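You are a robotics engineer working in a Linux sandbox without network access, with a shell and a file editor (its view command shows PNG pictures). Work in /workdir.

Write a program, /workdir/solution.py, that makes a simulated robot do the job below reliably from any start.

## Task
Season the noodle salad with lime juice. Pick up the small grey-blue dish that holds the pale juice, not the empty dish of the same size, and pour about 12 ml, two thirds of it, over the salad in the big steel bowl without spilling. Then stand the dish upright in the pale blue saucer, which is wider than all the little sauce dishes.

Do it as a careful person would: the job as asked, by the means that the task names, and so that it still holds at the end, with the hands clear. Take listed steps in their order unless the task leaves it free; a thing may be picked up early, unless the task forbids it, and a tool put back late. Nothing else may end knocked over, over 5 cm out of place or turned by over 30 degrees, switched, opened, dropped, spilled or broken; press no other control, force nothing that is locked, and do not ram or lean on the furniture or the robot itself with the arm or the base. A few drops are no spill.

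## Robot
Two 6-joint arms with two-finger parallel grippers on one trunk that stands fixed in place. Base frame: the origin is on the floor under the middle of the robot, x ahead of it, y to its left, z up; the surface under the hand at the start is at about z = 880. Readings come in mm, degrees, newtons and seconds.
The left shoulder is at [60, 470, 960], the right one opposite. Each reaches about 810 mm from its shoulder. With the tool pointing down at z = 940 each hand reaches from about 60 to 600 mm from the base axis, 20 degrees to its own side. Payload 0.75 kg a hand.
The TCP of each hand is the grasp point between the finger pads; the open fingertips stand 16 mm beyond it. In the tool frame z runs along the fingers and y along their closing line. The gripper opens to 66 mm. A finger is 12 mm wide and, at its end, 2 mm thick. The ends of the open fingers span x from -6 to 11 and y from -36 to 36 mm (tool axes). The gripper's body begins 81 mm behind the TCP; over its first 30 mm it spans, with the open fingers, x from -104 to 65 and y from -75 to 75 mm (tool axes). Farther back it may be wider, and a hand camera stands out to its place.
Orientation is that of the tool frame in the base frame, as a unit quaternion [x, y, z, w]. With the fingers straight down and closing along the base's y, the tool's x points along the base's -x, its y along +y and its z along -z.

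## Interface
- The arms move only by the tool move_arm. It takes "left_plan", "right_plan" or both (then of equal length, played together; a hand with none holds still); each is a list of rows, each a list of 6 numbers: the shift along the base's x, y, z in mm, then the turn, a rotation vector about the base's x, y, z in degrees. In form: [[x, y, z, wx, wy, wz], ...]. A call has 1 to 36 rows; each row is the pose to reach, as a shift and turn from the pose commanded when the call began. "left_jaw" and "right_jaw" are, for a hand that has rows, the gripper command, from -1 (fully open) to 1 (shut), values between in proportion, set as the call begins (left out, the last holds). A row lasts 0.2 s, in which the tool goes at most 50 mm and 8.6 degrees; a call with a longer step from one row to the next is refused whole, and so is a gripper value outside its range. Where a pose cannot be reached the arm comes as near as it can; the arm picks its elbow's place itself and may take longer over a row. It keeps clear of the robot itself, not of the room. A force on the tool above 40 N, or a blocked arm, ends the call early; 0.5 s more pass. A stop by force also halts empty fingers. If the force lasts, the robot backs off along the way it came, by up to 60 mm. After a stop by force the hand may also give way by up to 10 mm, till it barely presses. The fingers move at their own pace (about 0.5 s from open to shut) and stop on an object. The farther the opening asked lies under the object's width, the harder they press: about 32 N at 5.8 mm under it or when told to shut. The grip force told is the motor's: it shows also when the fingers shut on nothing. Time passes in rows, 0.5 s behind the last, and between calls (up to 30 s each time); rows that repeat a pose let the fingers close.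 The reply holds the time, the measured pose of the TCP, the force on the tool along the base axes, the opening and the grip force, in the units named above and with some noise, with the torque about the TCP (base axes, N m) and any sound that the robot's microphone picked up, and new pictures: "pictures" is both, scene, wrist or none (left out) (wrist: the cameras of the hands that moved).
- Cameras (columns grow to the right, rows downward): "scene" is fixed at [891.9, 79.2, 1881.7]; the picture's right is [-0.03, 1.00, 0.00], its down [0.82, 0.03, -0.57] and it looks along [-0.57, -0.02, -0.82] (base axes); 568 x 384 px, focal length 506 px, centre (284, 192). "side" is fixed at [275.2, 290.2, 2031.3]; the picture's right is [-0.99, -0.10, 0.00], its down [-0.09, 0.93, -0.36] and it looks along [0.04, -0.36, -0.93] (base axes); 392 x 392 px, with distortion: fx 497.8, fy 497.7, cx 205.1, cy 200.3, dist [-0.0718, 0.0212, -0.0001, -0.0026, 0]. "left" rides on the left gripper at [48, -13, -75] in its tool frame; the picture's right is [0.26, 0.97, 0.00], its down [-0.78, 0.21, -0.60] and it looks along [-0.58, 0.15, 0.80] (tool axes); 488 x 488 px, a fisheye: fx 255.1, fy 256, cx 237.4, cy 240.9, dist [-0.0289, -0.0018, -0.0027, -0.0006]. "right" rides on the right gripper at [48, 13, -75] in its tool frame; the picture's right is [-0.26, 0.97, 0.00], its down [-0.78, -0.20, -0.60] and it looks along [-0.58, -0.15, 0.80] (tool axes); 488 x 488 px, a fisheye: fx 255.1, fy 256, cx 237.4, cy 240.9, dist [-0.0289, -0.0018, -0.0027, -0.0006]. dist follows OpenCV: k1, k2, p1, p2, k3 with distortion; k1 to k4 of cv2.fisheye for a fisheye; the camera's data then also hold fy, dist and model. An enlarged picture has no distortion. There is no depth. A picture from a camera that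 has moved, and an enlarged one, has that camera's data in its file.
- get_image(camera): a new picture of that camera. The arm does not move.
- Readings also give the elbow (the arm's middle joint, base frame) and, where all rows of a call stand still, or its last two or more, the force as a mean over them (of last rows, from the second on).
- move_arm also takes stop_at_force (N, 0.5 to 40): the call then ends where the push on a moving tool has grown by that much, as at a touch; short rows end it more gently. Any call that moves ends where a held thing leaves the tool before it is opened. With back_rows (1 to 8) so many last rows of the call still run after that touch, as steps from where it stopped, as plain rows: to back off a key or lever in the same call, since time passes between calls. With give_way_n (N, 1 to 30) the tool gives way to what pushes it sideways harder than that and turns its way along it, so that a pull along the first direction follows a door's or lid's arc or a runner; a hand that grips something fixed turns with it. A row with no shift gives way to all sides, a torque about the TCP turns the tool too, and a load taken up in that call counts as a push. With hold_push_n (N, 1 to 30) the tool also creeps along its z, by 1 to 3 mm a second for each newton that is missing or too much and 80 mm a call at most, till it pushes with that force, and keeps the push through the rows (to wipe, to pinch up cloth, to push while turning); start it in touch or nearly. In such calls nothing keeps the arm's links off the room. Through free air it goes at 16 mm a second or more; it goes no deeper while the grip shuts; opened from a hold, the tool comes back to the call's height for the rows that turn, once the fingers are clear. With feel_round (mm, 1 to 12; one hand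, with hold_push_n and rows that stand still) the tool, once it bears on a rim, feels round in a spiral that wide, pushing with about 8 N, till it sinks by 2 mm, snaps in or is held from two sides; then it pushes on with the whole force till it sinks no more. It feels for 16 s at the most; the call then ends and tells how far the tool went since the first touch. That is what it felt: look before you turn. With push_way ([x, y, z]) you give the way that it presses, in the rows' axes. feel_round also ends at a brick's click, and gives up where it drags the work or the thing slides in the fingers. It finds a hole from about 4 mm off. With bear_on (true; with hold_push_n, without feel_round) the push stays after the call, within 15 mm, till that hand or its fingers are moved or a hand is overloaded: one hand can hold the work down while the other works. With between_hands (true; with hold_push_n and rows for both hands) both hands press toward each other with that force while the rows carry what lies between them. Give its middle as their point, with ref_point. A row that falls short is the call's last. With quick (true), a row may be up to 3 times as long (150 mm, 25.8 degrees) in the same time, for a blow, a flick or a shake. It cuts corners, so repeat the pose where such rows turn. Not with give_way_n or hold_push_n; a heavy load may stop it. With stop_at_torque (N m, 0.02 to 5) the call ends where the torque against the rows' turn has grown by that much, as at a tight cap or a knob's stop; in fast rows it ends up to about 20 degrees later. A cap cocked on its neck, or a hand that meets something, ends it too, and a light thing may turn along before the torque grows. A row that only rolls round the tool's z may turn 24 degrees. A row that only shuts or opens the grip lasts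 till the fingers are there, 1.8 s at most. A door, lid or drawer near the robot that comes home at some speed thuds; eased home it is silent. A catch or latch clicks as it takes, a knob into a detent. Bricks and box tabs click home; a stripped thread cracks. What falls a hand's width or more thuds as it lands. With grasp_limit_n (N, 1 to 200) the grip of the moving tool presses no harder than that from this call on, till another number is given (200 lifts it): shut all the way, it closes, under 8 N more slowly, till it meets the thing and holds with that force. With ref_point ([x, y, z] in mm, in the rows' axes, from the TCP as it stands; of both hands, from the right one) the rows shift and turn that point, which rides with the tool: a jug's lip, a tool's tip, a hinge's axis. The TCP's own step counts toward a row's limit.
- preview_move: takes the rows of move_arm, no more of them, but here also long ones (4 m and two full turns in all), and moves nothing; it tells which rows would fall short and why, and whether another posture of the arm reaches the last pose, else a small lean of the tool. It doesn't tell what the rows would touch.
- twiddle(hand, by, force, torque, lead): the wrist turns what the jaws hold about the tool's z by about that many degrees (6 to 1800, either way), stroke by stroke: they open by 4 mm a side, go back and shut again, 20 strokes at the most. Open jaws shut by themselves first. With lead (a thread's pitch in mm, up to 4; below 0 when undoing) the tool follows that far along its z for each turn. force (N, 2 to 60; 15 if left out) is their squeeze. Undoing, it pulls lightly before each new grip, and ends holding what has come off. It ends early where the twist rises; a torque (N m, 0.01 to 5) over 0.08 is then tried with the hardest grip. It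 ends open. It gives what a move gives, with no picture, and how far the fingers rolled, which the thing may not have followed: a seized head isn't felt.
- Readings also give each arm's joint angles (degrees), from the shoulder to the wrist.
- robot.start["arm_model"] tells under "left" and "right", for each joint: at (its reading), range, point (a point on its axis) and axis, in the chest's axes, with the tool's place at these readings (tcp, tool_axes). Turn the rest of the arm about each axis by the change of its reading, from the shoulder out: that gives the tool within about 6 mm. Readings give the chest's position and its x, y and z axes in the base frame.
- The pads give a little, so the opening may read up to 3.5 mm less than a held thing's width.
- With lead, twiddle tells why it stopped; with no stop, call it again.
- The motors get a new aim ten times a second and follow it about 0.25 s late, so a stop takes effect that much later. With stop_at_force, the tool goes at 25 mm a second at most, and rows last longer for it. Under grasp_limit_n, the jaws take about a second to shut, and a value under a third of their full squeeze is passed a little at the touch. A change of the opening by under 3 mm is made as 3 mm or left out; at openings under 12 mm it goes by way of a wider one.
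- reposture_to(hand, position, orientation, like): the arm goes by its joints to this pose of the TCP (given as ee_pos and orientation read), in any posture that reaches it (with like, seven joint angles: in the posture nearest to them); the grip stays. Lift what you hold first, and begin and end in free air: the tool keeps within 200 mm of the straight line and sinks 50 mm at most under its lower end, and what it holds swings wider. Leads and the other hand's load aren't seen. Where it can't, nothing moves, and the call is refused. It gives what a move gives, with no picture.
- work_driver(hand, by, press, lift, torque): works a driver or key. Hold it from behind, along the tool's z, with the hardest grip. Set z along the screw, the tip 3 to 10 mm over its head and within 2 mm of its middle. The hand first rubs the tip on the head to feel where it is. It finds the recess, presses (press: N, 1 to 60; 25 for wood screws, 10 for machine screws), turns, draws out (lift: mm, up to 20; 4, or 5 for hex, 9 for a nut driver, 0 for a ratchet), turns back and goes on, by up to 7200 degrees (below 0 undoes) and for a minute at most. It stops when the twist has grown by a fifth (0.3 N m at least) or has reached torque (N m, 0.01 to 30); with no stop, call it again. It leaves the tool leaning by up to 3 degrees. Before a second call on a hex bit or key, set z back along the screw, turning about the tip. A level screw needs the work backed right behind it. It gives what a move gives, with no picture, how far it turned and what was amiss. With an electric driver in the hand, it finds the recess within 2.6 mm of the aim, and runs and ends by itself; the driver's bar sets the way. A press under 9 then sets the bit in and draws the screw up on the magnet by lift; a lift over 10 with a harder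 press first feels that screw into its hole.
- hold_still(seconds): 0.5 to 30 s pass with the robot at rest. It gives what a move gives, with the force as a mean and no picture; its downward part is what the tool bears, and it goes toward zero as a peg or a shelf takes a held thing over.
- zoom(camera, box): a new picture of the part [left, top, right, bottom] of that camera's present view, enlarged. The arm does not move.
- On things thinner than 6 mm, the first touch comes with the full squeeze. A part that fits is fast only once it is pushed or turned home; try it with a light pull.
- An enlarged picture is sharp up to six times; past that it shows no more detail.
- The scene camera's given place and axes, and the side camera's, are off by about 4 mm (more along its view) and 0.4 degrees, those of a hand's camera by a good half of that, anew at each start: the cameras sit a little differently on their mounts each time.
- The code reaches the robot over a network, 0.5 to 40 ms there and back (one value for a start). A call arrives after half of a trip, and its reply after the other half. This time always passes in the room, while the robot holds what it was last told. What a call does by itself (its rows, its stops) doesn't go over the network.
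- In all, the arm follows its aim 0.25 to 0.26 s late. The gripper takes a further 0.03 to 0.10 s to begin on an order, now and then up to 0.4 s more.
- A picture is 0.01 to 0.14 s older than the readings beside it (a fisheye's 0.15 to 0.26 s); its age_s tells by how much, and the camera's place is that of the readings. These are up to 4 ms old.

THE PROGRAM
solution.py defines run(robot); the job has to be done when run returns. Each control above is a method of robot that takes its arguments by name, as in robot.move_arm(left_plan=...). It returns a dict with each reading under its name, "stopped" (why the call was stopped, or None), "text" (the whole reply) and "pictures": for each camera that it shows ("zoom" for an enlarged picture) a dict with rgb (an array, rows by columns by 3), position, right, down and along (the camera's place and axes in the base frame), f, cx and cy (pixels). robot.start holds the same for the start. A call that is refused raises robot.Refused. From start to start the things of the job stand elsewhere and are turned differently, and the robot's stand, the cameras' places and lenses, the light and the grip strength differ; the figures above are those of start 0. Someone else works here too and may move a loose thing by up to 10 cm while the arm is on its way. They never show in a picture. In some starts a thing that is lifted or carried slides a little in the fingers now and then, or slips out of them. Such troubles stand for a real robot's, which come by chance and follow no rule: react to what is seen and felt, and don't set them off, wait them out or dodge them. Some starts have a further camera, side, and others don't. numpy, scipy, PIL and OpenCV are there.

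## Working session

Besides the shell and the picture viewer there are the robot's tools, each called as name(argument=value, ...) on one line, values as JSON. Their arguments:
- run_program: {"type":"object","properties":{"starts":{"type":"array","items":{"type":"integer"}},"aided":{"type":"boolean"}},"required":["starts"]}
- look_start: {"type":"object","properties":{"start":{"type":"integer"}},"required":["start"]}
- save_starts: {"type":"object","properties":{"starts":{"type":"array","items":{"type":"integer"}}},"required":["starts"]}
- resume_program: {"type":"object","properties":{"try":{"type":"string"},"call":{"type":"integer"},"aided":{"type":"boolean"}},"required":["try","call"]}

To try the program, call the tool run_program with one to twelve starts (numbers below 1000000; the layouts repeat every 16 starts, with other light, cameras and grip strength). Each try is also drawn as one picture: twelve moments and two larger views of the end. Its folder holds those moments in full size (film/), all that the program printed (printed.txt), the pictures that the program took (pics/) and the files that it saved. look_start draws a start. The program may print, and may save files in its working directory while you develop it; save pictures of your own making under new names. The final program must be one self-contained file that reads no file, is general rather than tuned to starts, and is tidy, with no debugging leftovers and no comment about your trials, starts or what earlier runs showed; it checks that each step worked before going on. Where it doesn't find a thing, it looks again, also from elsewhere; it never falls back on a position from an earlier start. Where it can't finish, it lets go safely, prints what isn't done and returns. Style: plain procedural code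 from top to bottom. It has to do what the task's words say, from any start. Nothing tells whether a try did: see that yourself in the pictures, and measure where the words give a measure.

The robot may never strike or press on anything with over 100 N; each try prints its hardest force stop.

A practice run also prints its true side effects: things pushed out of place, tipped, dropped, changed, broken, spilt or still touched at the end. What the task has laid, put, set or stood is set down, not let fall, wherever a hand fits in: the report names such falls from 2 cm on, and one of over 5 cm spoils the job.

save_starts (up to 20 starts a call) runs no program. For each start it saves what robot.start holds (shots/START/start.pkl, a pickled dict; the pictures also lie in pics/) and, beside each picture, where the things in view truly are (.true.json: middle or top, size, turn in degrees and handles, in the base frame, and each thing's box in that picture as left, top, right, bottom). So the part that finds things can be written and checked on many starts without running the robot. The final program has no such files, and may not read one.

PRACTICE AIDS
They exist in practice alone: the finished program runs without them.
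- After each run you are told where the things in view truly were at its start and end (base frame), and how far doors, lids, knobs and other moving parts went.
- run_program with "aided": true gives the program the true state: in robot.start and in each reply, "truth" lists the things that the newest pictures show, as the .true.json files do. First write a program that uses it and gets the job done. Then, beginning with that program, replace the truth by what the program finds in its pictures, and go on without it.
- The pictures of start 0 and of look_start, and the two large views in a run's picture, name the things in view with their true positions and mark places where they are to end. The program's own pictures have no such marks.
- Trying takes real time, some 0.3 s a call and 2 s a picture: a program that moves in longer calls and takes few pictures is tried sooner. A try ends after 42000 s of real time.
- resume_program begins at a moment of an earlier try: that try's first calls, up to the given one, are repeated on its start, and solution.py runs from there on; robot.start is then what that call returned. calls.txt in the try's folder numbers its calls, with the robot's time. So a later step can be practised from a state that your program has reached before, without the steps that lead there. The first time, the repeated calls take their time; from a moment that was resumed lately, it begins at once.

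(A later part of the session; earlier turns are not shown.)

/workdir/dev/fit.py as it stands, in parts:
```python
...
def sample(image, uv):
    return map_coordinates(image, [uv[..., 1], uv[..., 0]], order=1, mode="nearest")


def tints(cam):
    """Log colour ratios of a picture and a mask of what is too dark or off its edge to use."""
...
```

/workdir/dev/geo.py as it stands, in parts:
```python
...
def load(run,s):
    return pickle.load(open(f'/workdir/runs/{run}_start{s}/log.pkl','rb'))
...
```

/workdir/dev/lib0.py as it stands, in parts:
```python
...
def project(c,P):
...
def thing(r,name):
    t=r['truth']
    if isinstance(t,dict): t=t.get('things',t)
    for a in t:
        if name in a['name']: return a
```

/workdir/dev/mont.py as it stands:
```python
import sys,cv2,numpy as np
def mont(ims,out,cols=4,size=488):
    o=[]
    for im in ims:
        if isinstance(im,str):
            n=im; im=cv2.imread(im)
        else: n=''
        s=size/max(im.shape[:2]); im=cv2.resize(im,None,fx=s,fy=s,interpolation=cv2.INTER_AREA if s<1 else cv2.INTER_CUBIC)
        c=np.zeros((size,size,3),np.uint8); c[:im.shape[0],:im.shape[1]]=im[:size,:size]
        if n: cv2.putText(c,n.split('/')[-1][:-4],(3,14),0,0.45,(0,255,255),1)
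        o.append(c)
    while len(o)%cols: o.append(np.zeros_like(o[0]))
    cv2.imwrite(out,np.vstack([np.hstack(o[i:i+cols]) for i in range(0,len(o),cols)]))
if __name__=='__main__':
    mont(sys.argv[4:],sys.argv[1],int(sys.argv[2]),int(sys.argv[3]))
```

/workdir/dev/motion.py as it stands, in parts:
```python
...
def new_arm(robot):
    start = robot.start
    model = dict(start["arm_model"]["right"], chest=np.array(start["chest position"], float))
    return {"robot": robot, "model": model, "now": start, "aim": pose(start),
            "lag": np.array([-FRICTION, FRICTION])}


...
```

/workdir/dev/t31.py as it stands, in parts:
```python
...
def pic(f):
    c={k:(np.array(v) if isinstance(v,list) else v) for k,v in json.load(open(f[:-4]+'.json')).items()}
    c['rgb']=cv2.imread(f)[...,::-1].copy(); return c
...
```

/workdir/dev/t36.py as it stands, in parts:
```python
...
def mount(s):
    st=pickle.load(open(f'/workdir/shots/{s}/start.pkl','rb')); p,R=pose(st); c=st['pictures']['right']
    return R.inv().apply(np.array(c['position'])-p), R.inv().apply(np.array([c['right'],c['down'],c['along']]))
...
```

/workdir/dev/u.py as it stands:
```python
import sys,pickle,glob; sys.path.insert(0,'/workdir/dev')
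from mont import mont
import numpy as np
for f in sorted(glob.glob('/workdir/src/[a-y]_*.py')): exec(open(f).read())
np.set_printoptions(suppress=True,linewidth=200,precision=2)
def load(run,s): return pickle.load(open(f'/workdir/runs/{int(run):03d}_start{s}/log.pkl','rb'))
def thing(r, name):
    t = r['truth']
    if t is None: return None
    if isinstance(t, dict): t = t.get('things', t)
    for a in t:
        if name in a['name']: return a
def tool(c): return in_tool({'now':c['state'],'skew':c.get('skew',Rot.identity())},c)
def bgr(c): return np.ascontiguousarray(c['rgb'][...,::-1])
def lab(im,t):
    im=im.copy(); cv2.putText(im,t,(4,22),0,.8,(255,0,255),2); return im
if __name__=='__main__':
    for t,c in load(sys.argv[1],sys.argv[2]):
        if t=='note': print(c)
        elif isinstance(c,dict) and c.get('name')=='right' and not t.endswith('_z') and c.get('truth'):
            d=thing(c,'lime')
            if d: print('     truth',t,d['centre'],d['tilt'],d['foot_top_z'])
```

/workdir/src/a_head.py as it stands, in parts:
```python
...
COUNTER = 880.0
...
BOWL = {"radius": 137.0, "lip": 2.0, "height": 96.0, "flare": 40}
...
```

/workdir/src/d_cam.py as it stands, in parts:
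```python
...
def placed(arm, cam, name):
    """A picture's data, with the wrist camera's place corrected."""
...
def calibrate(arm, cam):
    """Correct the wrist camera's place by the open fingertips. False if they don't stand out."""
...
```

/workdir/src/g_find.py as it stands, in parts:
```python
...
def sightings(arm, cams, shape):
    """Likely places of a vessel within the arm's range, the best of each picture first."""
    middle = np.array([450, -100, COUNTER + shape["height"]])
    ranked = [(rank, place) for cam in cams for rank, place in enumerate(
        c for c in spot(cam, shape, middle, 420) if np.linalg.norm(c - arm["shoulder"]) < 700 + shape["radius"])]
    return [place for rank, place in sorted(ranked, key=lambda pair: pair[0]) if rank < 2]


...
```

View /workdir/runs/035_start191/film.png

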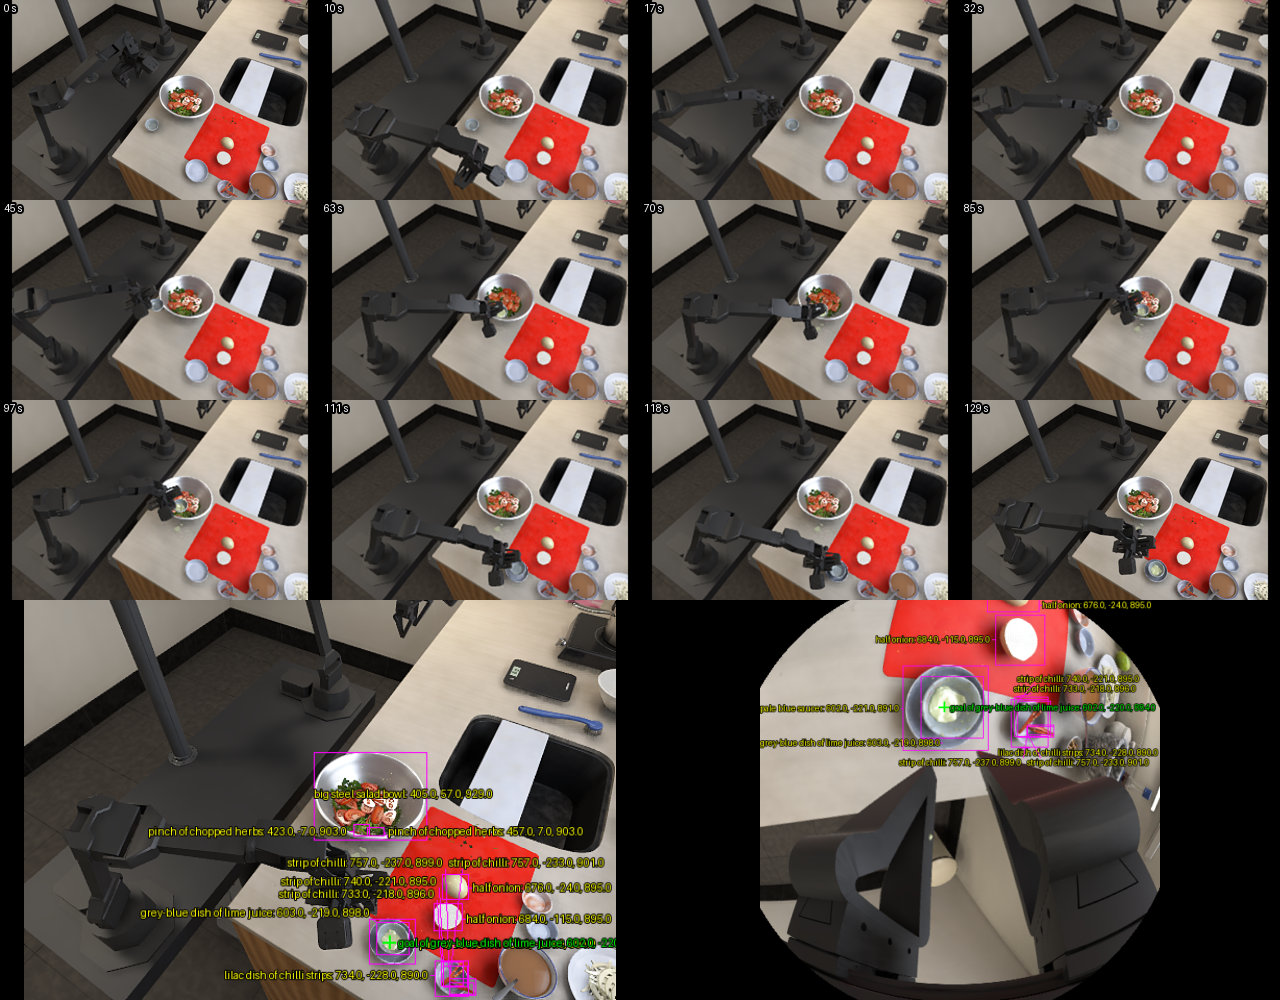

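```bash
cd /workdir/dev && cat t31.py && cat t36.py && cat y6.py
```

```text
from u import *
import json
def pic(f):
    c={k:(np.array(v) if isinstance(v,list) else v) for k,v in json.load(open(f[:-4]+'.json')).items()}
    c['rgb']=cv2.imread(f)[...,::-1].copy(); return c
def ends(run,s):
    F=sorted(glob.glob(f'/workdir/runs/{run:03d}_start{s}/pics/*_zoom.png')); return F[-2:]
def measure(c):
    h,w=c['rgb'].shape[:2]
    ray=unit(c['along']+c['right']*(w/2-c['cx'])/c['f']+c['down']*(h/2-c['cy'])/c['f'])
    mid=c['position']+ray*(900-c['position'][2])/ray[2]
    best=best_of(fit_rim(c,SAUCER,st,UP,(8,5,3,1.5,.8)) for st in spot(c,SAUCER,mid,25)[:2]+[mid,*mid+9*spokes(UP)[::20]])
    S,up,q=best; rest=S+REST*up
    C,n,k=best_of(fit_rim(c,DISH,st,up,(5,3,1.5,.8),shine=.4) for st in [rest,*rest+6*spokes(up)[::30]])
    return measure_juice(c,C,n,up),angle(n,up),np.linalg.norm(C-rest),k
if __name__=='__main__':
    run=int(sys.argv[1]); o=[]
    for d in sorted(glob.glob(f'/workdir/runs/{run:03d}_start*')):
        s=int(d.split('start')[1]); R=[measure(pic(f)) for f in ends(run,s)[1:]]
        print(s,' | '.join(f'left {r[0][0]:.1f} (k {r[0][1]:.3f}) poured {18*(1-r[0][0]/21.2):.1f} ml tilt {r[1]:.1f} off {r[2]:.1f} q {r[3]:.2f}' for r in R))
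        o.append(lab(cv2.imread(ends(run,s)[1]),str(s)))
    mont(o,'m.png',6,280)
from t31 import *
def mount(s):
    st=pickle.load(open(f'/workdir/shots/{s}/start.pkl','rb')); p,R=pose(st); c=st['pictures']['right']
    return R.inv().apply(np.array(c['position'])-p), R.inv().apply(np.array([c['right'],c['down'],c['along']]))
def depths(run,s):
    cp,ca=mount(s); F=sorted(glob.glob(f'/workdir/runs/{run:03d}_start{s}/pics/*.png')); out=[]; shift=np.zeros(3)
    for f,g in zip(F,F[1:]):
        if 'right' not in f or '000_' in f: continue
        c=pic(f); R=Rot.align_vectors(np.array([c['right'],c['down'],c['along']]),ca)[0]; p=c['position']-R.apply(cp)
        arm={'now':{'right_ee_pos':p,'right_orientation':R.as_quat()},'skew':Rot.identity(),'camera_shift':shift}
        if '002_' in f:
            calibrate(arm,placed(arm,c,'right')); shift=arm['camera_shift']; continue
        if 'zoom' not in g: continue
        near=in_tool(arm,placed(arm,pic(g),'right'))
        wall=np.array([FINGER_X,-1.5,TIP[2]-PINCH_DEPTH]); centre=wall-31.8*level(TO_WALL,HELD_AXIS)
        C,n,q=best_of(fit_rim(near,DISH,centre+[0,0,d],HELD_AXIS,(5,3,1.5,.8),pinch_prior,.4) for d in(-4,0,4,8,12,16))
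        out.append((f[-13:-10],pinch_depth(C,n),q,p))
    return out
if __name__=='__main__':
  for a in sys.argv[1:]:
    print(a,' '.join(f'{n}:{d:.1f}({q:.1f})' for n,d,q,p in depths(*map(int,a.split('/'))) if q>.55))
from u import *
import re
g=np.linspace(0,1,9)
box=np.array([[-63-40*a,-21+42*b,-121+18*a] for a in g for b in g])
rail=np.array([[x,-75+150*b,-81] for x in (-35,35) for b in np.linspace(0,1,31)])
run=int(sys.argv[1])
for d in sorted(glob.glob(f'/workdir/runs/{run:03d}_start*')):
    s=int(d.split('start')[1]); L=load(run,s); m=[1e9]*2; lips=[]; T=[]
    for i,(t,c) in enumerate(L):
        if t=='note' and 'POUR' in c and float(c.split()[4])>23: T[-1]+=f"/{float(c.split()[4]):.0f}:{c.split()[-1][1:]}"
        if t=='note' and 'LEFT' in c: T.append('L'+c.split('[')[1].split()[0])
        if t=='note' and 'END' in c: end=c.split('juice [')[1].split(',')[0][:3]
        if t=='note' and c.startswith('  !'): T.append('!')
        if t!='tip': continue
        D=thing(c,'lime') if c.get('truth') else None
        T.append(f"{D['tilt']}" if D and D['tilt']>22 else '')
        n=next((x for tt,x in L[i:i+6] if tt=='note' and x.startswith('  bowl')),None)
        if n is None: continue
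        v=[float(a) for a in re.findall(r'-?[\d.]+',n)]; B=np.array(v[:3])
        if v[4]<.3 or v[3]>5.5: continue
        p,R=pose(c['state']); R=c['skew']*R
        for k,P in enumerate((box,rail)):
            W=p+R.apply(P)-B; m[k]=min(m[k],np.hypot(np.hypot(W[:,0],W[:,1])-137,W[:,2]).min()-2)
        if D and D['tilt']>23:
            Bt=np.array(thing(L[0][1],'steel')['centre'])*[1,1,0]
            way=level(R.apply(c['dish'][1])); lips.append((D['centre']-Bt+way*(33*np.cos(np.radians(D['tilt']))+13*np.sin(np.radians(D['tilt']))))[:2])
    print(s,np.round(m),np.mean(lips,0).round() if lips else '',' '.join(x for x in T if x),'end',end)
```

```bash
cd /workdir/dev && ls ../runs/035_start191/pics/*.png | xargs -n1 basename | tr '\n' ' ' && cat u.py && python3 - <<'E'
from t31 import *
F=[f for f in sorted(glob.glob('/workdir/runs/035_start191/pics/*_right.png')) if 35<=int(f[-13:-10])<=64]
mont([lab(cv2.imread(f),f[-13:-10]) for f in F],'m191.png',4,420)
E
```

```text
000_left.png 000_right.png 000_scene.png 000_side.png 002_right.png 005_right.png 007_right.png 009_right.png 013_right.png 014_zoom.png 017_right.png 018_zoom.png 020_right.png 021_zoom.png 027_right.png 028_zoom.png 034_right.png 035_zoom.png 038_right.png 039_zoom.png 041_right.png 042_zoom.png 045_right.png 046_right.png 047_zoom.png 050_right.png 051_zoom.png 053_right.png 054_zoom.png 057_right.png 058_zoom.png 061_right.png 062_zoom.png 064_right.png 065_zoom.png 068_right.png 069_zoom.png 072_right.png 073_zoom.png 076_right.png 077_zoom.png 080_right.png 081_zoom.png 083_right.png 084_zoom.png 086_right.png 087_zoom.png 089_right.png 090_zoom.png 093_right.png 094_zoom.png 096_right.png 097_zoom.png 100_right.png 101_zoom.png 102_right.png 103_zoom.png 105_right.png 106_zoom.png 107_right.png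 108_zoom.png 111_right.png 112_zoom.png 113_zoom.png 115_right.png 116_zoom.png 117_zoom.png 126_right.png 127_zoom.png 129_right.png 130_zoom.png import sys,pickle,glob; sys.path.insert(0,'/workdir/dev')
from mont import mont
import numpy as np
for f in sorted(glob.glob('/workdir/src/[a-y]_*.py')): exec(open(f).read())
np.set_printoptions(suppress=True,linewidth=200,precision=2)
def load(run,s): return pickle.load(open(f'/workdir/runs/{int(run):03d}_start{s}/log.pkl','rb'))
def thing(r, name):
    t = r['truth']
    if t is None: return None
    if isinstance(t, dict): t = t.get('things', t)
    for a in t:
        if name in a['name']: return a
def tool(c): return in_tool({'now':c['state'],'skew':c.get('skew',Rot.identity())},c)
def bgr(c): return np.ascontiguousarray(c['rgb'][...,::-1])
def lab(im,t):
    im=im.copy(); cv2.putText(im,t,(4,22),0,.8,(255,0,255),2); return im
if __name__=='__main__':
    for t,c in load(sys.argv[1],sys.argv[2]):
        if t=='note': print(c)
        elif isinstance(c,dict) and c.get('name')=='right' and not t.endswith('_z') and c.get('truth'):
            d=thing(c,'lime')
            if d: print('     truth',t,d['centre'],d['tilt'],d['foot_top_z'])
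```

View /workdir/dev/m191.png

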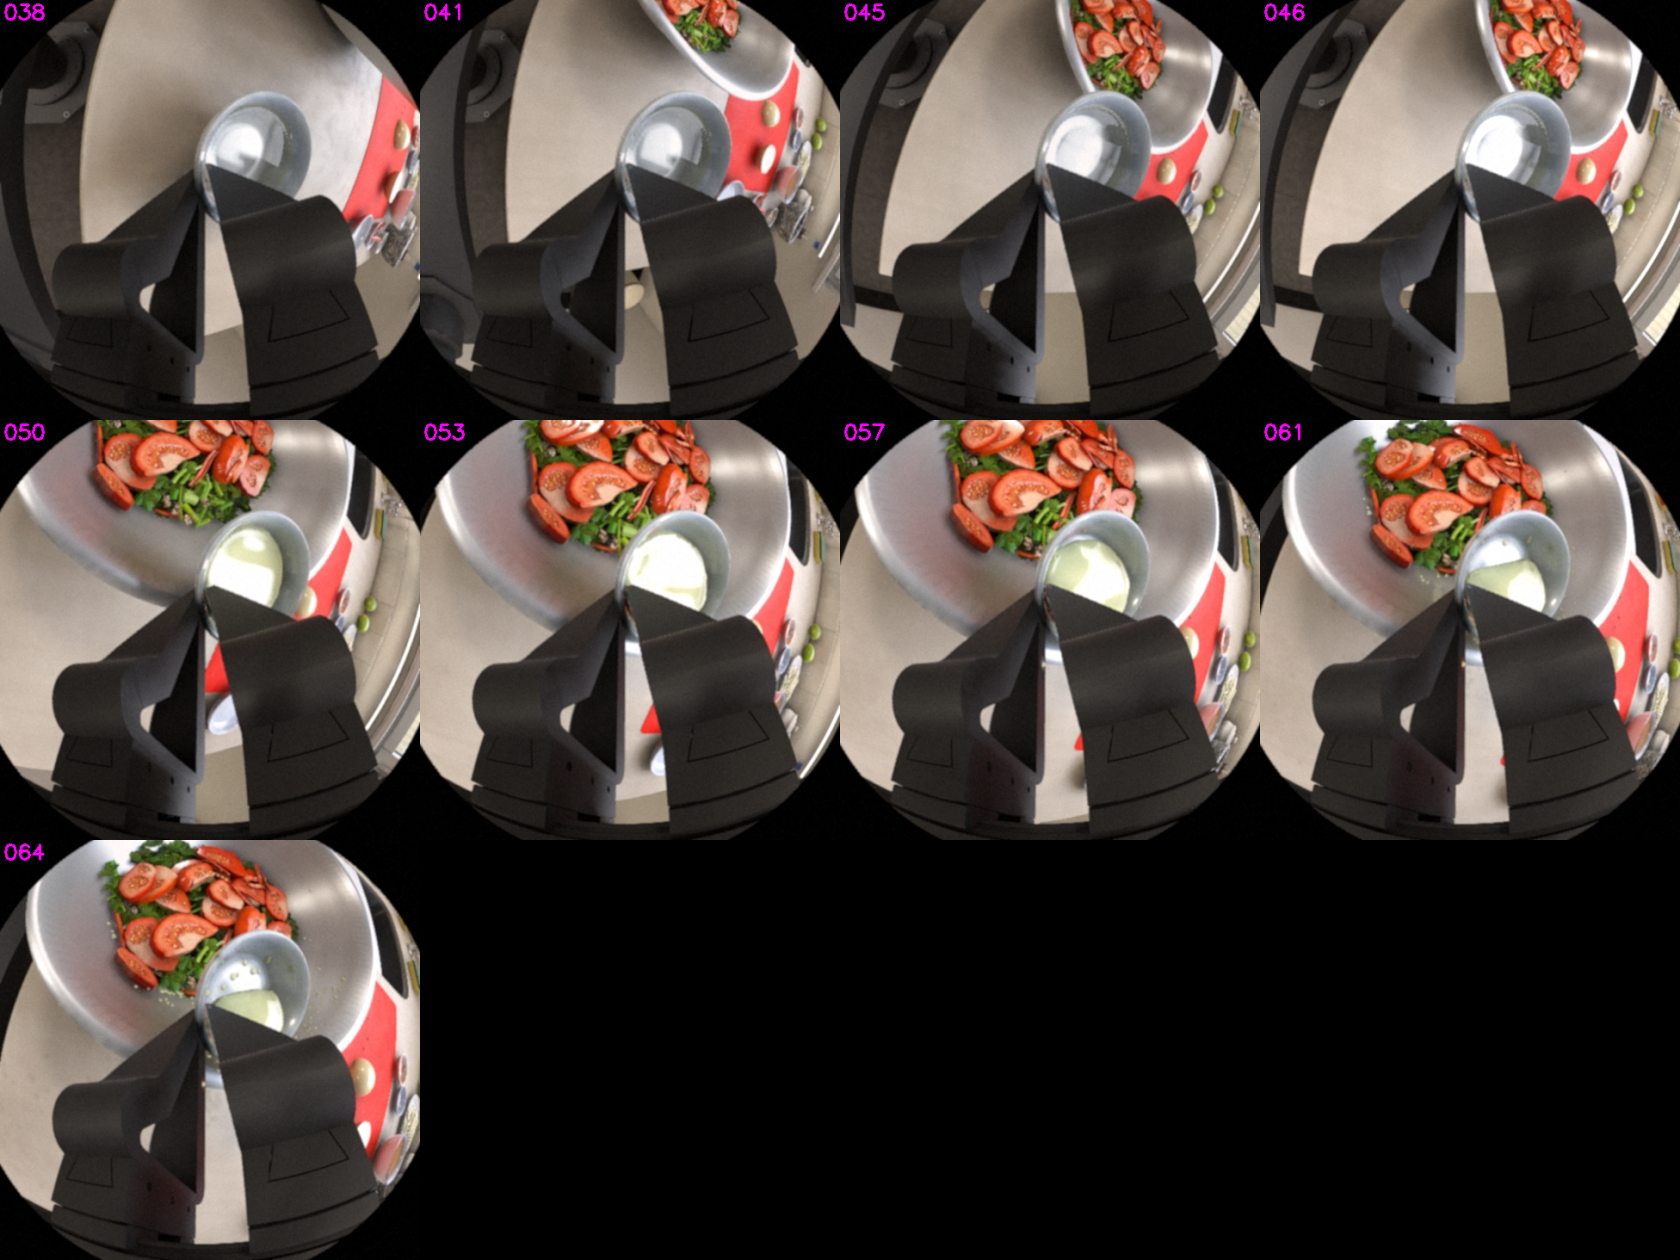

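save_starts(starts=[187,188,189,190,191,192,193,194,195,196,197,198])

```text
shots/187: start.pkl, pics/000_scene.true.json, pics/000_right.true.json, pics/000_left.true.json, pics/000_side.true.json
shots/188: start.pkl, pics/000_scene.true.json, pics/000_right.true.json, pics/000_left.true.json, pics/000_side.true.json
shots/189: start.pkl, pics/000_scene.true.json, pics/000_right.true.json, pics/000_left.true.json, pics/000_side.true.json
shots/190: start.pkl, pics/000_scene.true.json, pics/000_right.true.json, pics/000_left.true.json, pics/000_side.true.json
shots/191: start.pkl, pics/000_scene.true.json, pics/000_right.true.json, pics/000_left.true.json, pics/000_side.true.json
shots/192: start.pkl, pics/000_scene.true.json, pics/000_right.true.json, pics/000_left.true.json, pics/000_side.true.json
shots/193: start.pkl, pics/000_scene.true.json, pics/000_right.true.json, pics/000_left.true.json, pics/000_side.true.json
shots/194: start.pkl, pics/000_scene.true.json, pics/000_right.true.json, pics/000_left.true.json, pics/000_side.true.json
shots/195: start.pkl, pics/000_scene.true.json, pics/000_right.true.json, pics/000_left.true.json, pics/000_side.true.json
shots/196: start.pkl, pics/000_scene.true.json, pics/000_right.true.json, pics/000_left.true.json, pics/000_side.true.json
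shots/197: start.pkl, pics/000_scene.true.json, pics/000_right.true.json, pics/000_left.true.json, pics/000_side.true.json
shots/198: start.pkl, pics/000_scene.true.json, pics/000_right.true.json, pics/000_left.true.json, pics/000_side.true.json
```

```bash
cd /workdir/dev && cat > t40.py <<'E'
from t36 import *
def truth(s,name):
    for cam in ('scene','right','side','left'):
        try: T=json.load(open(f'/workdir/shots/{s}/pics/000_{cam}.true.json'))
        except FileNotFoundError: continue
        t=thing({'truth':T},name)
        if t: return np.array(t.get('centre',t.get('middle')),float)
def armof(s):
    st=pickle.load(open(f'/workdir/shots/{s}/start.pkl','rb'))
    class Rb: start=st
    arm=new_arm(Rb); arm['overview']=[placed(arm,st['pictures'][n],n) for n in ('scene','side') if n in st['pictures']]
    return arm
def setpose(arm,s,c):
    cp,ca=mount(s); R=Rot.align_vectors(np.array([c['right'],c['down'],c['along']]),ca)[0]; p=c['position']-R.apply(cp)
    arm['now']=dict(arm['now'],right_ee_pos=p,right_orientation=R.as_quat()); return p,R
if __name__=='__main__':
    s=191; arm=armof(s)
    print('true',truth(s,'steel'),'sightings',sightings(arm,arm['overview'],BOWL))
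    for f in sorted(glob.glob(f'/workdir/runs/035_start{s}/pics/*_right.png'))[1:24]:
        c=pic(f); p,R=setpose(arm,s,c); n=f[-13:-10]
        ok=calibrate(arm,placed(arm,c,'right')) if int(n)<10 else ''
        print(n,p.round(),ok,arm['camera_shift'])
    mont([bgr(c) for c in arm['overview']]+[cv2.imread(f'/workdir/runs/035_start191/pics/{n}_right.png') for n in ('002','005','007','009')],'m191.png',3,560)
E
python3 t40.py; python3 t31.py 35
```

```text
true [410.  70. 929.] sightings [array([415.31, -83.31, 976.  ]), array([415.31,  79.38, 976.  ])]
002 [ 433. -321. 1029.] False [0. 0. 0.]
005 [ 376. -334. 1031.] False [0. 0. 0.]
007 [ 383. -273. 1027.] False [0. 0. 0.]
009 [ 478. -362. 1029.] False [0. 0. 0.]
013 [ 245. -178. 1043.]  [0. 0. 0.]
017 [ 271. -167.  969.]  [0. 0. 0.]
020 [ 291. -160.  928.]  [0. 0. 0.]
027 [ 303. -153.  904.]  [0. 0. 0.]
034 [ 304. -153.  904.]  [0. 0. 0.]
038 [ 303. -150.  918.]  [0. 0. 0.]
041 [ 301. -148. 1029.]  [0. 0. 0.]
045 [ 320. -129. 1043.]  [0. 0. 0.]
046 [ 320. -129. 1043.]  [0. 0. 0.]
050 [411. -70. 999.]  [0. 0. 0.]
053 [407. -59. 985.]  [0. 0. 0.]
057 [411. -63. 979.]  [0. 0. 0.]
061 [414. -61. 987.]  [0. 0. 0.]
064 [414. -65. 984.]  [0. 0. 0.]
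068 [414. -61. 986.]  [0. 0. 0.]
072 [414. -64. 993.]  [0. 0. 0.]
076 [ 410.  -80. 1042.]  [0. 0. 0.]
080 [ 410.  -80. 1043.]  [0. 0. 0.]
083 [ 410.  -80. 1043.]  [0. 0. 0.]
187 left 7.1 (k 0.029) poured 12.0 ml tilt 1.6 off 1.5 q 0.89
188 left 7.5 (k 0.038) poured 11.6 ml tilt 1.8 off 2.1 q 0.74
189 left 7.4 (k 0.032) poured 11.7 ml tilt 1.6 off 5.5 q 0.72
190 left 6.8 (k 0.034) poured 12.2 ml tilt 2.1 off 2.1 q 0.97
191 left 2.3 (k 0.078) poured 16.0 ml tilt 1.5 off 1.7 q 0.81
192 left 6.4 (k 0.026) poured 12.6 ml tilt 1.9 off 3.4 q 0.79
193 left 7.1 (k 0.041) poured 12.0 ml tilt 1.9 off 2.0 q 0.88
194 left 7.4 (k 0.031) poured 11.7 ml tilt 1.9 off 0.7 q 0.78
195 left 8.1 (k 0.037) poured 11.1 ml tilt 1.9 off 0.9 q 0.79
196 left 2.7 (k 0.079) poured 15.7 ml tilt 1.7 off 2.1 q 0.75
197 left 6.6 (k 0.027) poured 12.4 ml tilt 1.8 off 0.9 q 0.84
198 left 6.4 (k 0.028) poured 12.6 ml tilt 1.9 off 1.3 q 0.66
```

View /workdir/dev/m191.png

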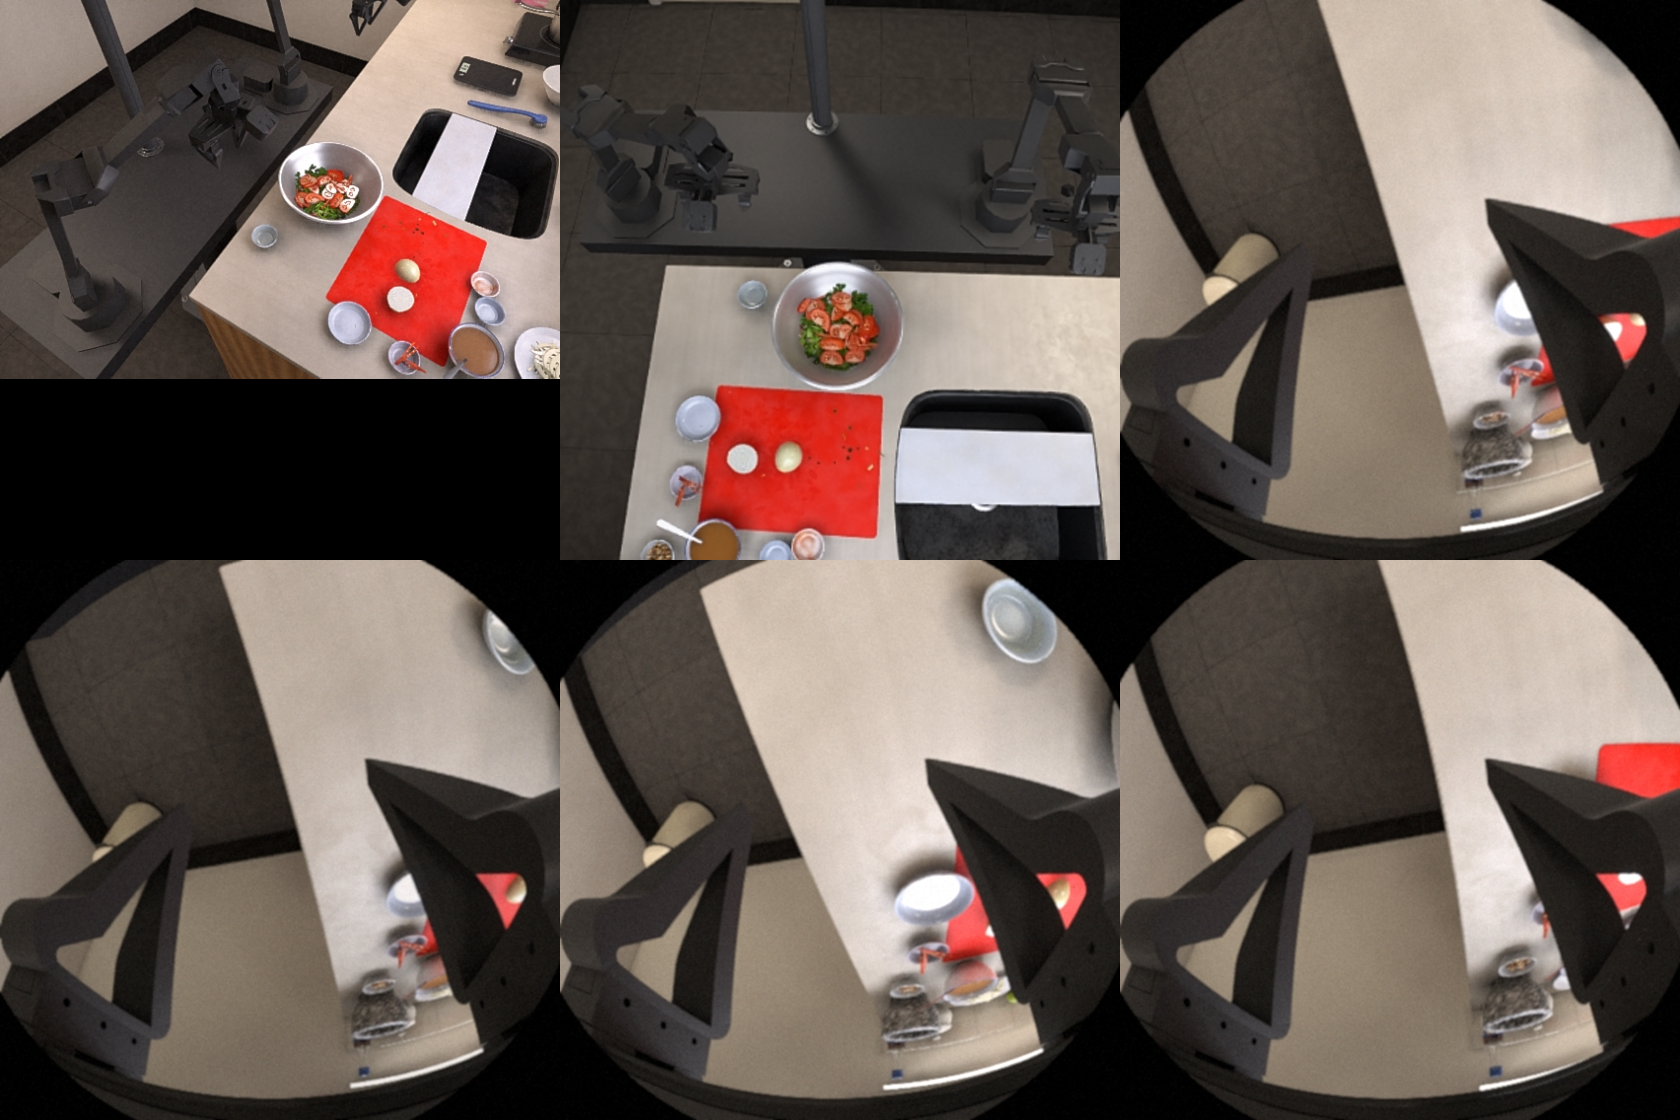

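View /workdir/dev/m.png

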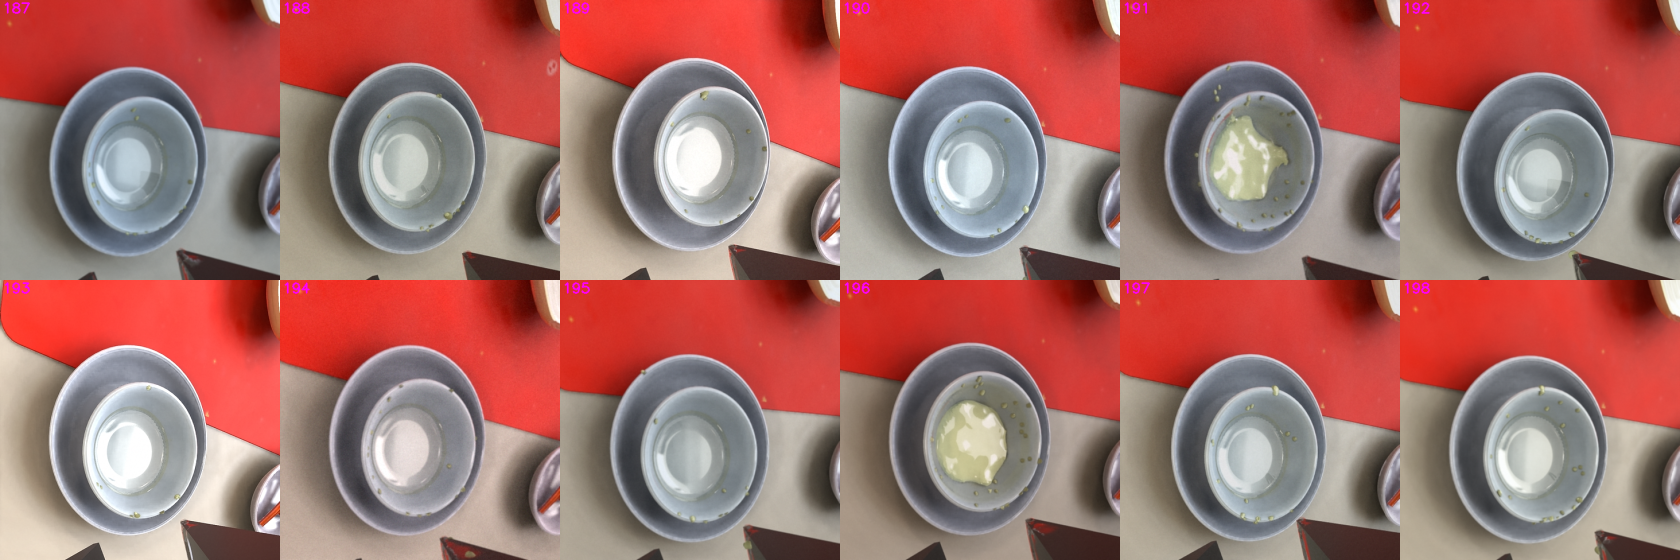

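```bash
cd /workdir/dev && cat > t41.py <<'E'
from t40 import *
import os
S=sorted(int(x) for x in os.listdir('/workdir/shots') if x.isdigit())
if __name__=='__main__':
  E=[]
  for s in S:
    arm=armof(s); B=truth(s,'steel'); row=[]
    for c in arm['overview']:
        P=sightings(arm,[c],BOWL)
        row.append(np.linalg.norm((P[0]-B)[:2]) if P else -1)
    P=sightings(arm,arm['overview'],BOWL)
    E.append((s,round(np.linalg.norm((P[0]-B)[:2])) if P else -1,np.round(row)))
  print(len(S),np.percentile([e[1] for e in E],[50,90,95,100]))
  for e in E:
    if e[1]>25 or e[1]<0 or e[2].max()>30 or e[2].min()<0: print(e)
E
time python3 t41.py; ls ../src; cat ../final.sh
```

```text
47 [ 15.   28.8  47.3 153. ]
(1, 26, array([26., 25.]))
(5, 34, array([34., 15.]))
(6, 30, array([30., 23.]))
(176, 53, array([53., 15.]))
(187, 28, array([28., 17.]))
(191, 153, array([153.,  11.]))
(193, 68, array([68., 14.]))
a_head.py
b_geo.py
c_motion.py
d_cam.py
e_fit.py
f_juice.py
g_find.py
h_job.py
z_x1.py
z_x2.py
z_x3.py
z_x4.py
z_x5.py
z_x6.py
z_x7.py
z_x8.py
z_x9.py
z_y1.py
#!/bin/bash
# tidy build: drops the #D lines
cd /workdir/src && cat [a-y]_*.py | grep -v '#D$' | python3 -c "
import sys,re
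s=re.sub(r'\n{4,}','\n\n\n',sys.stdin.read()).rstrip()+'\n'
open('${1:-/workdir/solution.py}','w').write(s)" && python3 -m py_compile ${1:-/workdir/solution.py} && echo final built
real	0m3.715s
user	0m3.444s
sys	0m0.177s
```

save_starts(starts=[127,128,129,130,131,132,133,134,135,136,137,138,139,140,141,142,143,144,145,146])

```text
shots/127: start.pkl, pics/000_scene.true.json, pics/000_right.true.json, pics/000_left.true.json, pics/000_side.true.json
shots/128: start.pkl, pics/000_scene.true.json, pics/000_right.true.json, pics/000_left.true.json, pics/000_side.true.json
shots/129: start.pkl, pics/000_scene.true.json, pics/000_right.true.json, pics/000_left.true.json, pics/000_side.true.json
shots/130: start.pkl, pics/000_scene.true.json, pics/000_right.true.json, pics/000_left.true.json, pics/000_side.true.json
shots/131: start.pkl, pics/000_scene.true.json, pics/000_right.true.json, pics/000_left.true.json, pics/000_side.true.json
shots/132: start.pkl, pics/000_scene.true.json, pics/000_right.true.json, pics/000_left.true.json, pics/000_side.true.json
shots/133: start.pkl, pics/000_scene.true.json, pics/000_right.true.json, pics/000_left.true.json, pics/000_side.true.json
shots/134: start.pkl, pics/000_scene.true.json, pics/000_right.true.json, pics/000_left.true.json, pics/000_side.true.json
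shots/135: start.pkl, pics/000_scene.true.json, pics/000_right.true.json, pics/000_left.true.json, pics/000_side.true.json
shots/136: start.pkl, pics/000_scene.true.json, pics/000_right.true.json, pics/000_left.true.json, pics/000_side.true.json
shots/137: start.pkl, pics/000_scene.true.json, pics/000_right.true.json, pics/000_left.true.json, pics/000_side.true.json
shots/138: start.pkl, pics/000_scene.true.json, pics/000_right.true.json, pics/000_left.true.json, pics/000_side.true.json
shots/139: start.pkl, pics/000_scene.true.json, pics/000_right.true.json, pics/000_left.true.json, pics/000_side.true.json
shots/140: start.pkl, pics/000_scene.true.json, pics/000_right.true.json, pics/000_left.true.json, pics/000_side.true.json
shots/141: start.pkl, pics/000_scene.true.json, pics/000_right.true.json, pics/000_left.true.json, pics/000_side.true.json
shots/142: start.pkl, pics/000_scene.true.json, pics/000_right.true.json, pics/000_left.true.json, pics/000_side.true.json
shots/143: start.pkl, pics/000_scene.true.json, pics/000_right.true.json, pics/000_left.true.json, pics/000_side.true.json
shots/144: start.pkl, pics/000_scene.true.json, pics/000_right.true.json, pics/000_left.true.json, pics/000_side.true.json
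shots/145: start.pkl, pics/000_scene.true.json, pics/000_right.true.json, pics/000_left.true.json, pics/000_side.true.json
shots/146: start.pkl, pics/000_scene.true.json, pics/000_right.true.json, pics/000_left.true.json, pics/000_side.true.json
```

save_starts(starts=[147,148,149,150,151,152,153,154,155,156,157,158,159,160,161,162,163,164,165,166])

```text
shots/147: start.pkl, pics/000_scene.true.json, pics/000_right.true.json, pics/000_left.true.json, pics/000_side.true.json
shots/148: start.pkl, pics/000_scene.true.json, pics/000_right.true.json, pics/000_left.true.json, pics/000_side.true.json
shots/149: start.pkl, pics/000_scene.true.json, pics/000_right.true.json, pics/000_left.true.json, pics/000_side.true.json
shots/150: start.pkl, pics/000_scene.true.json, pics/000_right.true.json, pics/000_left.true.json, pics/000_side.true.json
shots/151: start.pkl, pics/000_scene.true.json, pics/000_right.true.json, pics/000_left.true.json, pics/000_side.true.json
shots/152: start.pkl, pics/000_scene.true.json, pics/000_right.true.json, pics/000_left.true.json, pics/000_side.true.json
shots/153: start.pkl, pics/000_scene.true.json, pics/000_right.true.json, pics/000_left.true.json, pics/000_side.true.json
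shots/154: start.pkl, pics/000_scene.true.json, pics/000_right.true.json, pics/000_left.true.json, pics/000_side.true.json
shots/155: start.pkl, pics/000_scene.true.json, pics/000_right.true.json, pics/000_left.true.json, pics/000_side.true.json
shots/156: start.pkl, pics/000_scene.true.json, pics/000_right.true.json, pics/000_left.true.json, pics/000_side.true.json
shots/157: start.pkl, pics/000_scene.true.json, pics/000_right.true.json, pics/000_left.true.json, pics/000_side.true.json
shots/158: start.pkl, pics/000_scene.true.json, pics/000_right.true.json, pics/000_left.true.json, pics/000_side.true.json
shots/159: start.pkl, pics/000_scene.true.json, pics/000_right.true.json, pics/000_left.true.json, pics/000_side.true.json
shots/160: start.pkl, pics/000_scene.true.json, pics/000_right.true.json, pics/000_left.true.json, pics/000_side.true.json
shots/161: start.pkl, pics/000_scene.true.json, pics/000_right.true.json, pics/000_left.true.json, pics/000_side.true.json
shots/162: start.pkl, pics/000_scene.true.json, pics/000_right.true.json, pics/000_left.true.json, pics/000_side.true.json
shots/163: start.pkl, pics/000_scene.true.json, pics/000_right.true.json, pics/000_left.true.json, pics/000_side.true.json
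shots/164: start.pkl, pics/000_scene.true.json, pics/000_right.true.json, pics/000_left.true.json, pics/000_side.true.json
shots/165: start.pkl, pics/000_scene.true.json, pics/000_right.true.json, pics/000_left.true.json, pics/000_side.true.json
shots/166: start.pkl, pics/000_scene.true.json, pics/000_right.true.json, pics/000_left.true.json, pics/000_side.true.json
```

save_starts(starts=[167,168,169,170,171,172,173,174,175,177,178,179,180,181,182,183,184,185,186,126])

```text
shots/167: start.pkl, pics/000_scene.true.json, pics/000_right.true.json, pics/000_left.true.json, pics/000_side.true.json
shots/168: start.pkl, pics/000_scene.true.json, pics/000_right.true.json, pics/000_left.true.json, pics/000_side.true.json
shots/169: start.pkl, pics/000_scene.true.json, pics/000_right.true.json, pics/000_left.true.json, pics/000_side.true.json
shots/170: start.pkl, pics/000_scene.true.json, pics/000_right.true.json, pics/000_left.true.json, pics/000_side.true.json
shots/171: start.pkl, pics/000_scene.true.json, pics/000_right.true.json, pics/000_left.true.json, pics/000_side.true.json
shots/172: start.pkl, pics/000_scene.true.json, pics/000_right.true.json, pics/000_left.true.json, pics/000_side.true.json
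shots/173: start.pkl, pics/000_scene.true.json, pics/000_right.true.json, pics/000_left.true.json, pics/000_side.true.json
shots/174: start.pkl, pics/000_scene.true.json, pics/000_right.true.json, pics/000_left.true.json, pics/000_side.true.json
shots/175: start.pkl, pics/000_scene.true.json, pics/000_right.true.json, pics/000_left.true.json, pics/000_side.true.json
shots/177: start.pkl, pics/000_scene.true.json, pics/000_right.true.json, pics/000_left.true.json, pics/000_side.true.json
shots/178: start.pkl, pics/000_scene.true.json, pics/000_right.true.json, pics/000_left.true.json, pics/000_side.true.json
shots/179: start.pkl, pics/000_scene.true.json, pics/000_right.true.json, pics/000_left.true.json, pics/000_side.true.json
shots/180: start.pkl, pics/000_scene.true.json, pics/000_right.true.json, pics/000_left.true.json, pics/000_side.true.json
shots/181: start.pkl, pics/000_scene.true.json, pics/000_right.true.json, pics/000_left.true.json, pics/000_side.true.json
shots/182: start.pkl, pics/000_scene.true.json, pics/000_right.true.json, pics/000_left.true.json, pics/000_side.true.json
shots/183: start.pkl, pics/000_scene.true.json, pics/000_right.true.json, pics/000_left.true.json, pics/000_side.true.json
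shots/184: start.pkl, pics/000_scene.true.json, pics/000_right.true.json, pics/000_left.true.json, pics/000_side.true.json
shots/185: start.pkl, pics/000_scene.true.json, pics/000_right.true.json, pics/000_left.true.json, pics/000_side.true.json
shots/186: start.pkl, pics/000_scene.true.json, pics/000_right.true.json, pics/000_left.true.json, pics/000_side.true.json
shots/126: start.pkl, pics/000_scene.true.json, pics/000_right.true.json, pics/000_left.true.json, pics/000_side.true.json
```

```bash
cd /workdir && cp -r src src_old9 && grep -n '#D' src/[a-y]_*.py | cut -c1-170
```

```text
src/a_head.py:11:import pickle  #D
src/a_head.py:61:LOG = []  #D
src/a_head.py:62:TAGS = dict(tip_dish='tip', share_left='left', insist_on_hold='insist', free_hand='back', pick_up='shut', refit_saucer='down', reach_saucer='way', stands
src/a_head.py:63:def caller():  #D
src/a_head.py:64:    import inspect  #D
src/a_head.py:65:    return next((TAGS[f.function] for f in inspect.stack(0) if f.function in TAGS), 'look')  #D
src/a_head.py:68:def keep(tag, data):  #D
src/a_head.py:69:    LOG.append((tag, data))  #D
src/a_head.py:70:    return data  #D
src/a_head.py:71:#D
src/a_head.py:72:#D
src/c_motion.py:80:    keep("trace", (q, real - first, way, lag, real - q))  #D
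src/c_motion.py:101:    r = arm["now"]  #D
src/c_motion.py:102:    keep("note", f"t {r['time_s']} move {np.round(p, 1)} err {np.round(pose_gap(*pose(r), p, R), 1)} F {r['right_ft_force']} w {r['right_grip_width']}
src/c_motion.py:121:    r = arm["now"]  #D
src/c_motion.py:122:    keep("note", f"t {r['time_s']} jaws {opening} {options} w {r['right_grip_width']} f {r['right_grip_force']} p {r['right_ee_pos']} {r['stopped'] or
src/d_cam.py:38:    keep(caller(), dict(placed(arm, reply["pictures"][name], name), state=arm["now"], skew=arm["skew"], dish=arm["dish"], truth=reply.get("truth")))  #D
src/d_cam.py:51:    keep((caller() + "_z").replace("bowl_z", "bowl"), dict(placed(arm, reply["pictures"]["zoom"], cam["name"]), state=arm["now"], skew=arm["skew"], dish=a
src/d_cam.py:83:    keep("note", f"calibrate {shift.round(1)} {score_a:.2f} {score_b:.2f} {a[0] - b[0]:.1f}")  #D
src/g_find.py:27:    keep("note", f"  coarse {centre.round(1)} tilt {angle(axis, UP):.1f} q {share:.2f}")  #D
src/g_find.py:64:        keep("note", f"  fine {centre.round(1)} tilt {angle(axis, UP):.1f} q {share:.2f}")  #D
src/g_find.py:67:            keep("note", f"  juice {arm['juice']:.1f} {contrast:.3f}")  #D
src/h_job.py:57:    keep("note", f"  {caller()} C {centre.round(1)} n {axis.round(3)} q {share:.2f} depth {pinch_depth(centre, axis):.1f} w {width}")  #D
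src/h_job.py:83:        keep("note", f"  down {gap} at {(held_centre(arm) - centre).round(1)}")  #D
src/h_job.py:171:    keep("note", f"  open {(seen - dish).round(1)} q {share:.2f} wall {pinched_wall(hand(arm)[1].inv().apply(seen - hand(arm)[0]), HELD_AXIS).round(1)}")
src/h_job.py:233:    keep("note", f"  bowl {centre.round(1)} tilt {angle(axis, UP):.1f} q {share:.2f}")  #D
src/h_job.py:267:        keep("note", f"  POUR asked {asked:.1f} tilt {tilt:.1f} tv {volume:.1f} k {contrast:.2f} left {left:.2f}")  #D
src/h_job.py:287:    keep("note", f"  LEFT {np.round(volumes, 1)} of {arm['full']:.1f} at {angle(hand(arm)[1].apply(arm['dish'][1]), UP):.1f} looks {_ + 1}")  #D
src/h_job.py:317:    keep("note", f"  refit {(centre - saucer).round(1)} q {share:.2f}")  #D
src/h_job.py:353:            keep("note", f"  END {off.round(1)} tilt {angle(axis, up):.1f} q {share:.2f} juice {np.round(measure_juice(near, centre, axis, up), 3).tolist
src/h_job.py:407:            close_up(arm, arm["overview"][-1], bowl, 220)  #D
src/h_job.py:411:            keep("note", f"  ! {why}")  #D
src/h_job.py:419:    keep("start", robot.start)  #D
src/h_job.py:427:    finally:  #D
src/h_job.py:428:        pickle.dump(LOG, open('log.pkl', 'wb'))  #D
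```

```bash
cd /workdir/dev && python3 t41.py && cat > t42.py <<'E'
from t41 import *
def spot_salad(cam, middle, span, sigma=45, h=35):
    steps = np.arange(-span, span, 4.0)
    x, y = np.meshgrid(middle[0] + steps, middle[1] + steps, indexing="ij")
    plane = np.dstack([x, y, np.full(x.shape, COUNTER + h)])
    uv = project(cam, plane.reshape(-1, 3)).reshape(*x.shape, 2)
    tomato, leaf = (gaussian_filter(sample(tints(cam)[name], uv), sigma / 4, mode="constant") for name in ("tomato", "leaf"))
    score = np.sqrt(tomato * leaf)
    peaks = (score == maximum_filter(score, 45)) & (score > 0.02)
    o=np.argsort(-score[peaks])
    return list(plane[peaks][o]), score[peaks][o]
if __name__=='__main__':
  A={s:armof(s) for s in S}
  for sigma in (35,45,55):
   for k in (0,1):
    E=[]
    for s in S:
        arm=A[s]; B=truth(s,'steel')
        if k>=len(arm['overview']): continue
        P,q=spot_salad(arm['overview'][k],[450,-100],420,sigma)
        E.append([s,*(P[0]-B)[:2],q[0],q[1] if len(q)>1 else 0] if P else [s,999,999,0,0])
    E=np.array(E); d=np.hypot(E[:,1],E[:,2])
    print(sigma,k,len(E),'mean',E[:,1:3].mean(0),'d',np.percentile(d,[50,90,100]),'q0',np.percentile(E[:,3],[0,10,50]),'q1',np.percentile(E[:,4],[50,90,100]),'worst',E[np.argsort(-d)[:4],0])
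E
python3 t42.py
```

```text
93 [ 15.   33.2  59.2 153. ]
(1, 26, array([26., 25.]))
(5, 34, array([34., 15.]))
(6, 30, array([30., 23.]))
(133, 64, array([64., 15.]))
(136, 51, array([51., 16.]))
(144, 58, array([58., 17.]))
(149, 27, array([27., 13.]))
(157, 66, array([66.,  7.]))
(161, 61, array([61., 14.]))
(168, 39, array([39.,  9.]))
(176, 53, array([53., 15.]))
(187, 28, array([28., 17.]))
(191, 153, array([153.,  11.]))
(193, 68, array([68., 14.]))
35 0 93 mean [  8.86 -30.77] d [38.63 45.09 75.07] q0 [0.06 0.19 0.27] q1 [0. 0. 0.] worst [154. 186. 177. 174.]
35 1 93 mean [ 11.66 -34.9 ] d [37.36 42.34 45.12] q0 [0.21 0.23 0.28] q1 [0. 0. 0.] worst [164. 171. 182. 184.]
45 0 93 mean [  5.25 -25.05] d [31.62 40.45 72.8 ] q0 [0.04 0.15 0.23] q1 [0. 0. 0.] worst [186. 154. 177. 174.]
45 1 93 mean [  6.92 -27.81] d [29.53 35.93 39.4 ] q0 [0.18 0.2  0.24] q1 [0. 0. 0.] worst [171. 184. 134.   1.]
55 0 93 mean [  2.54 -18.26] d [ 24.08  34.23 114.02] q0 [0.03 0.13 0.19] q1 [0. 0. 0.] worst [184. 186. 177. 174.]
55 1 93 mean [  2.97 -19.03] d [20.1  27.78 32.25] q0 [0.15 0.17 0.2 ] q1 [0. 0. 0.] worst [171. 184. 149.  11.]
```

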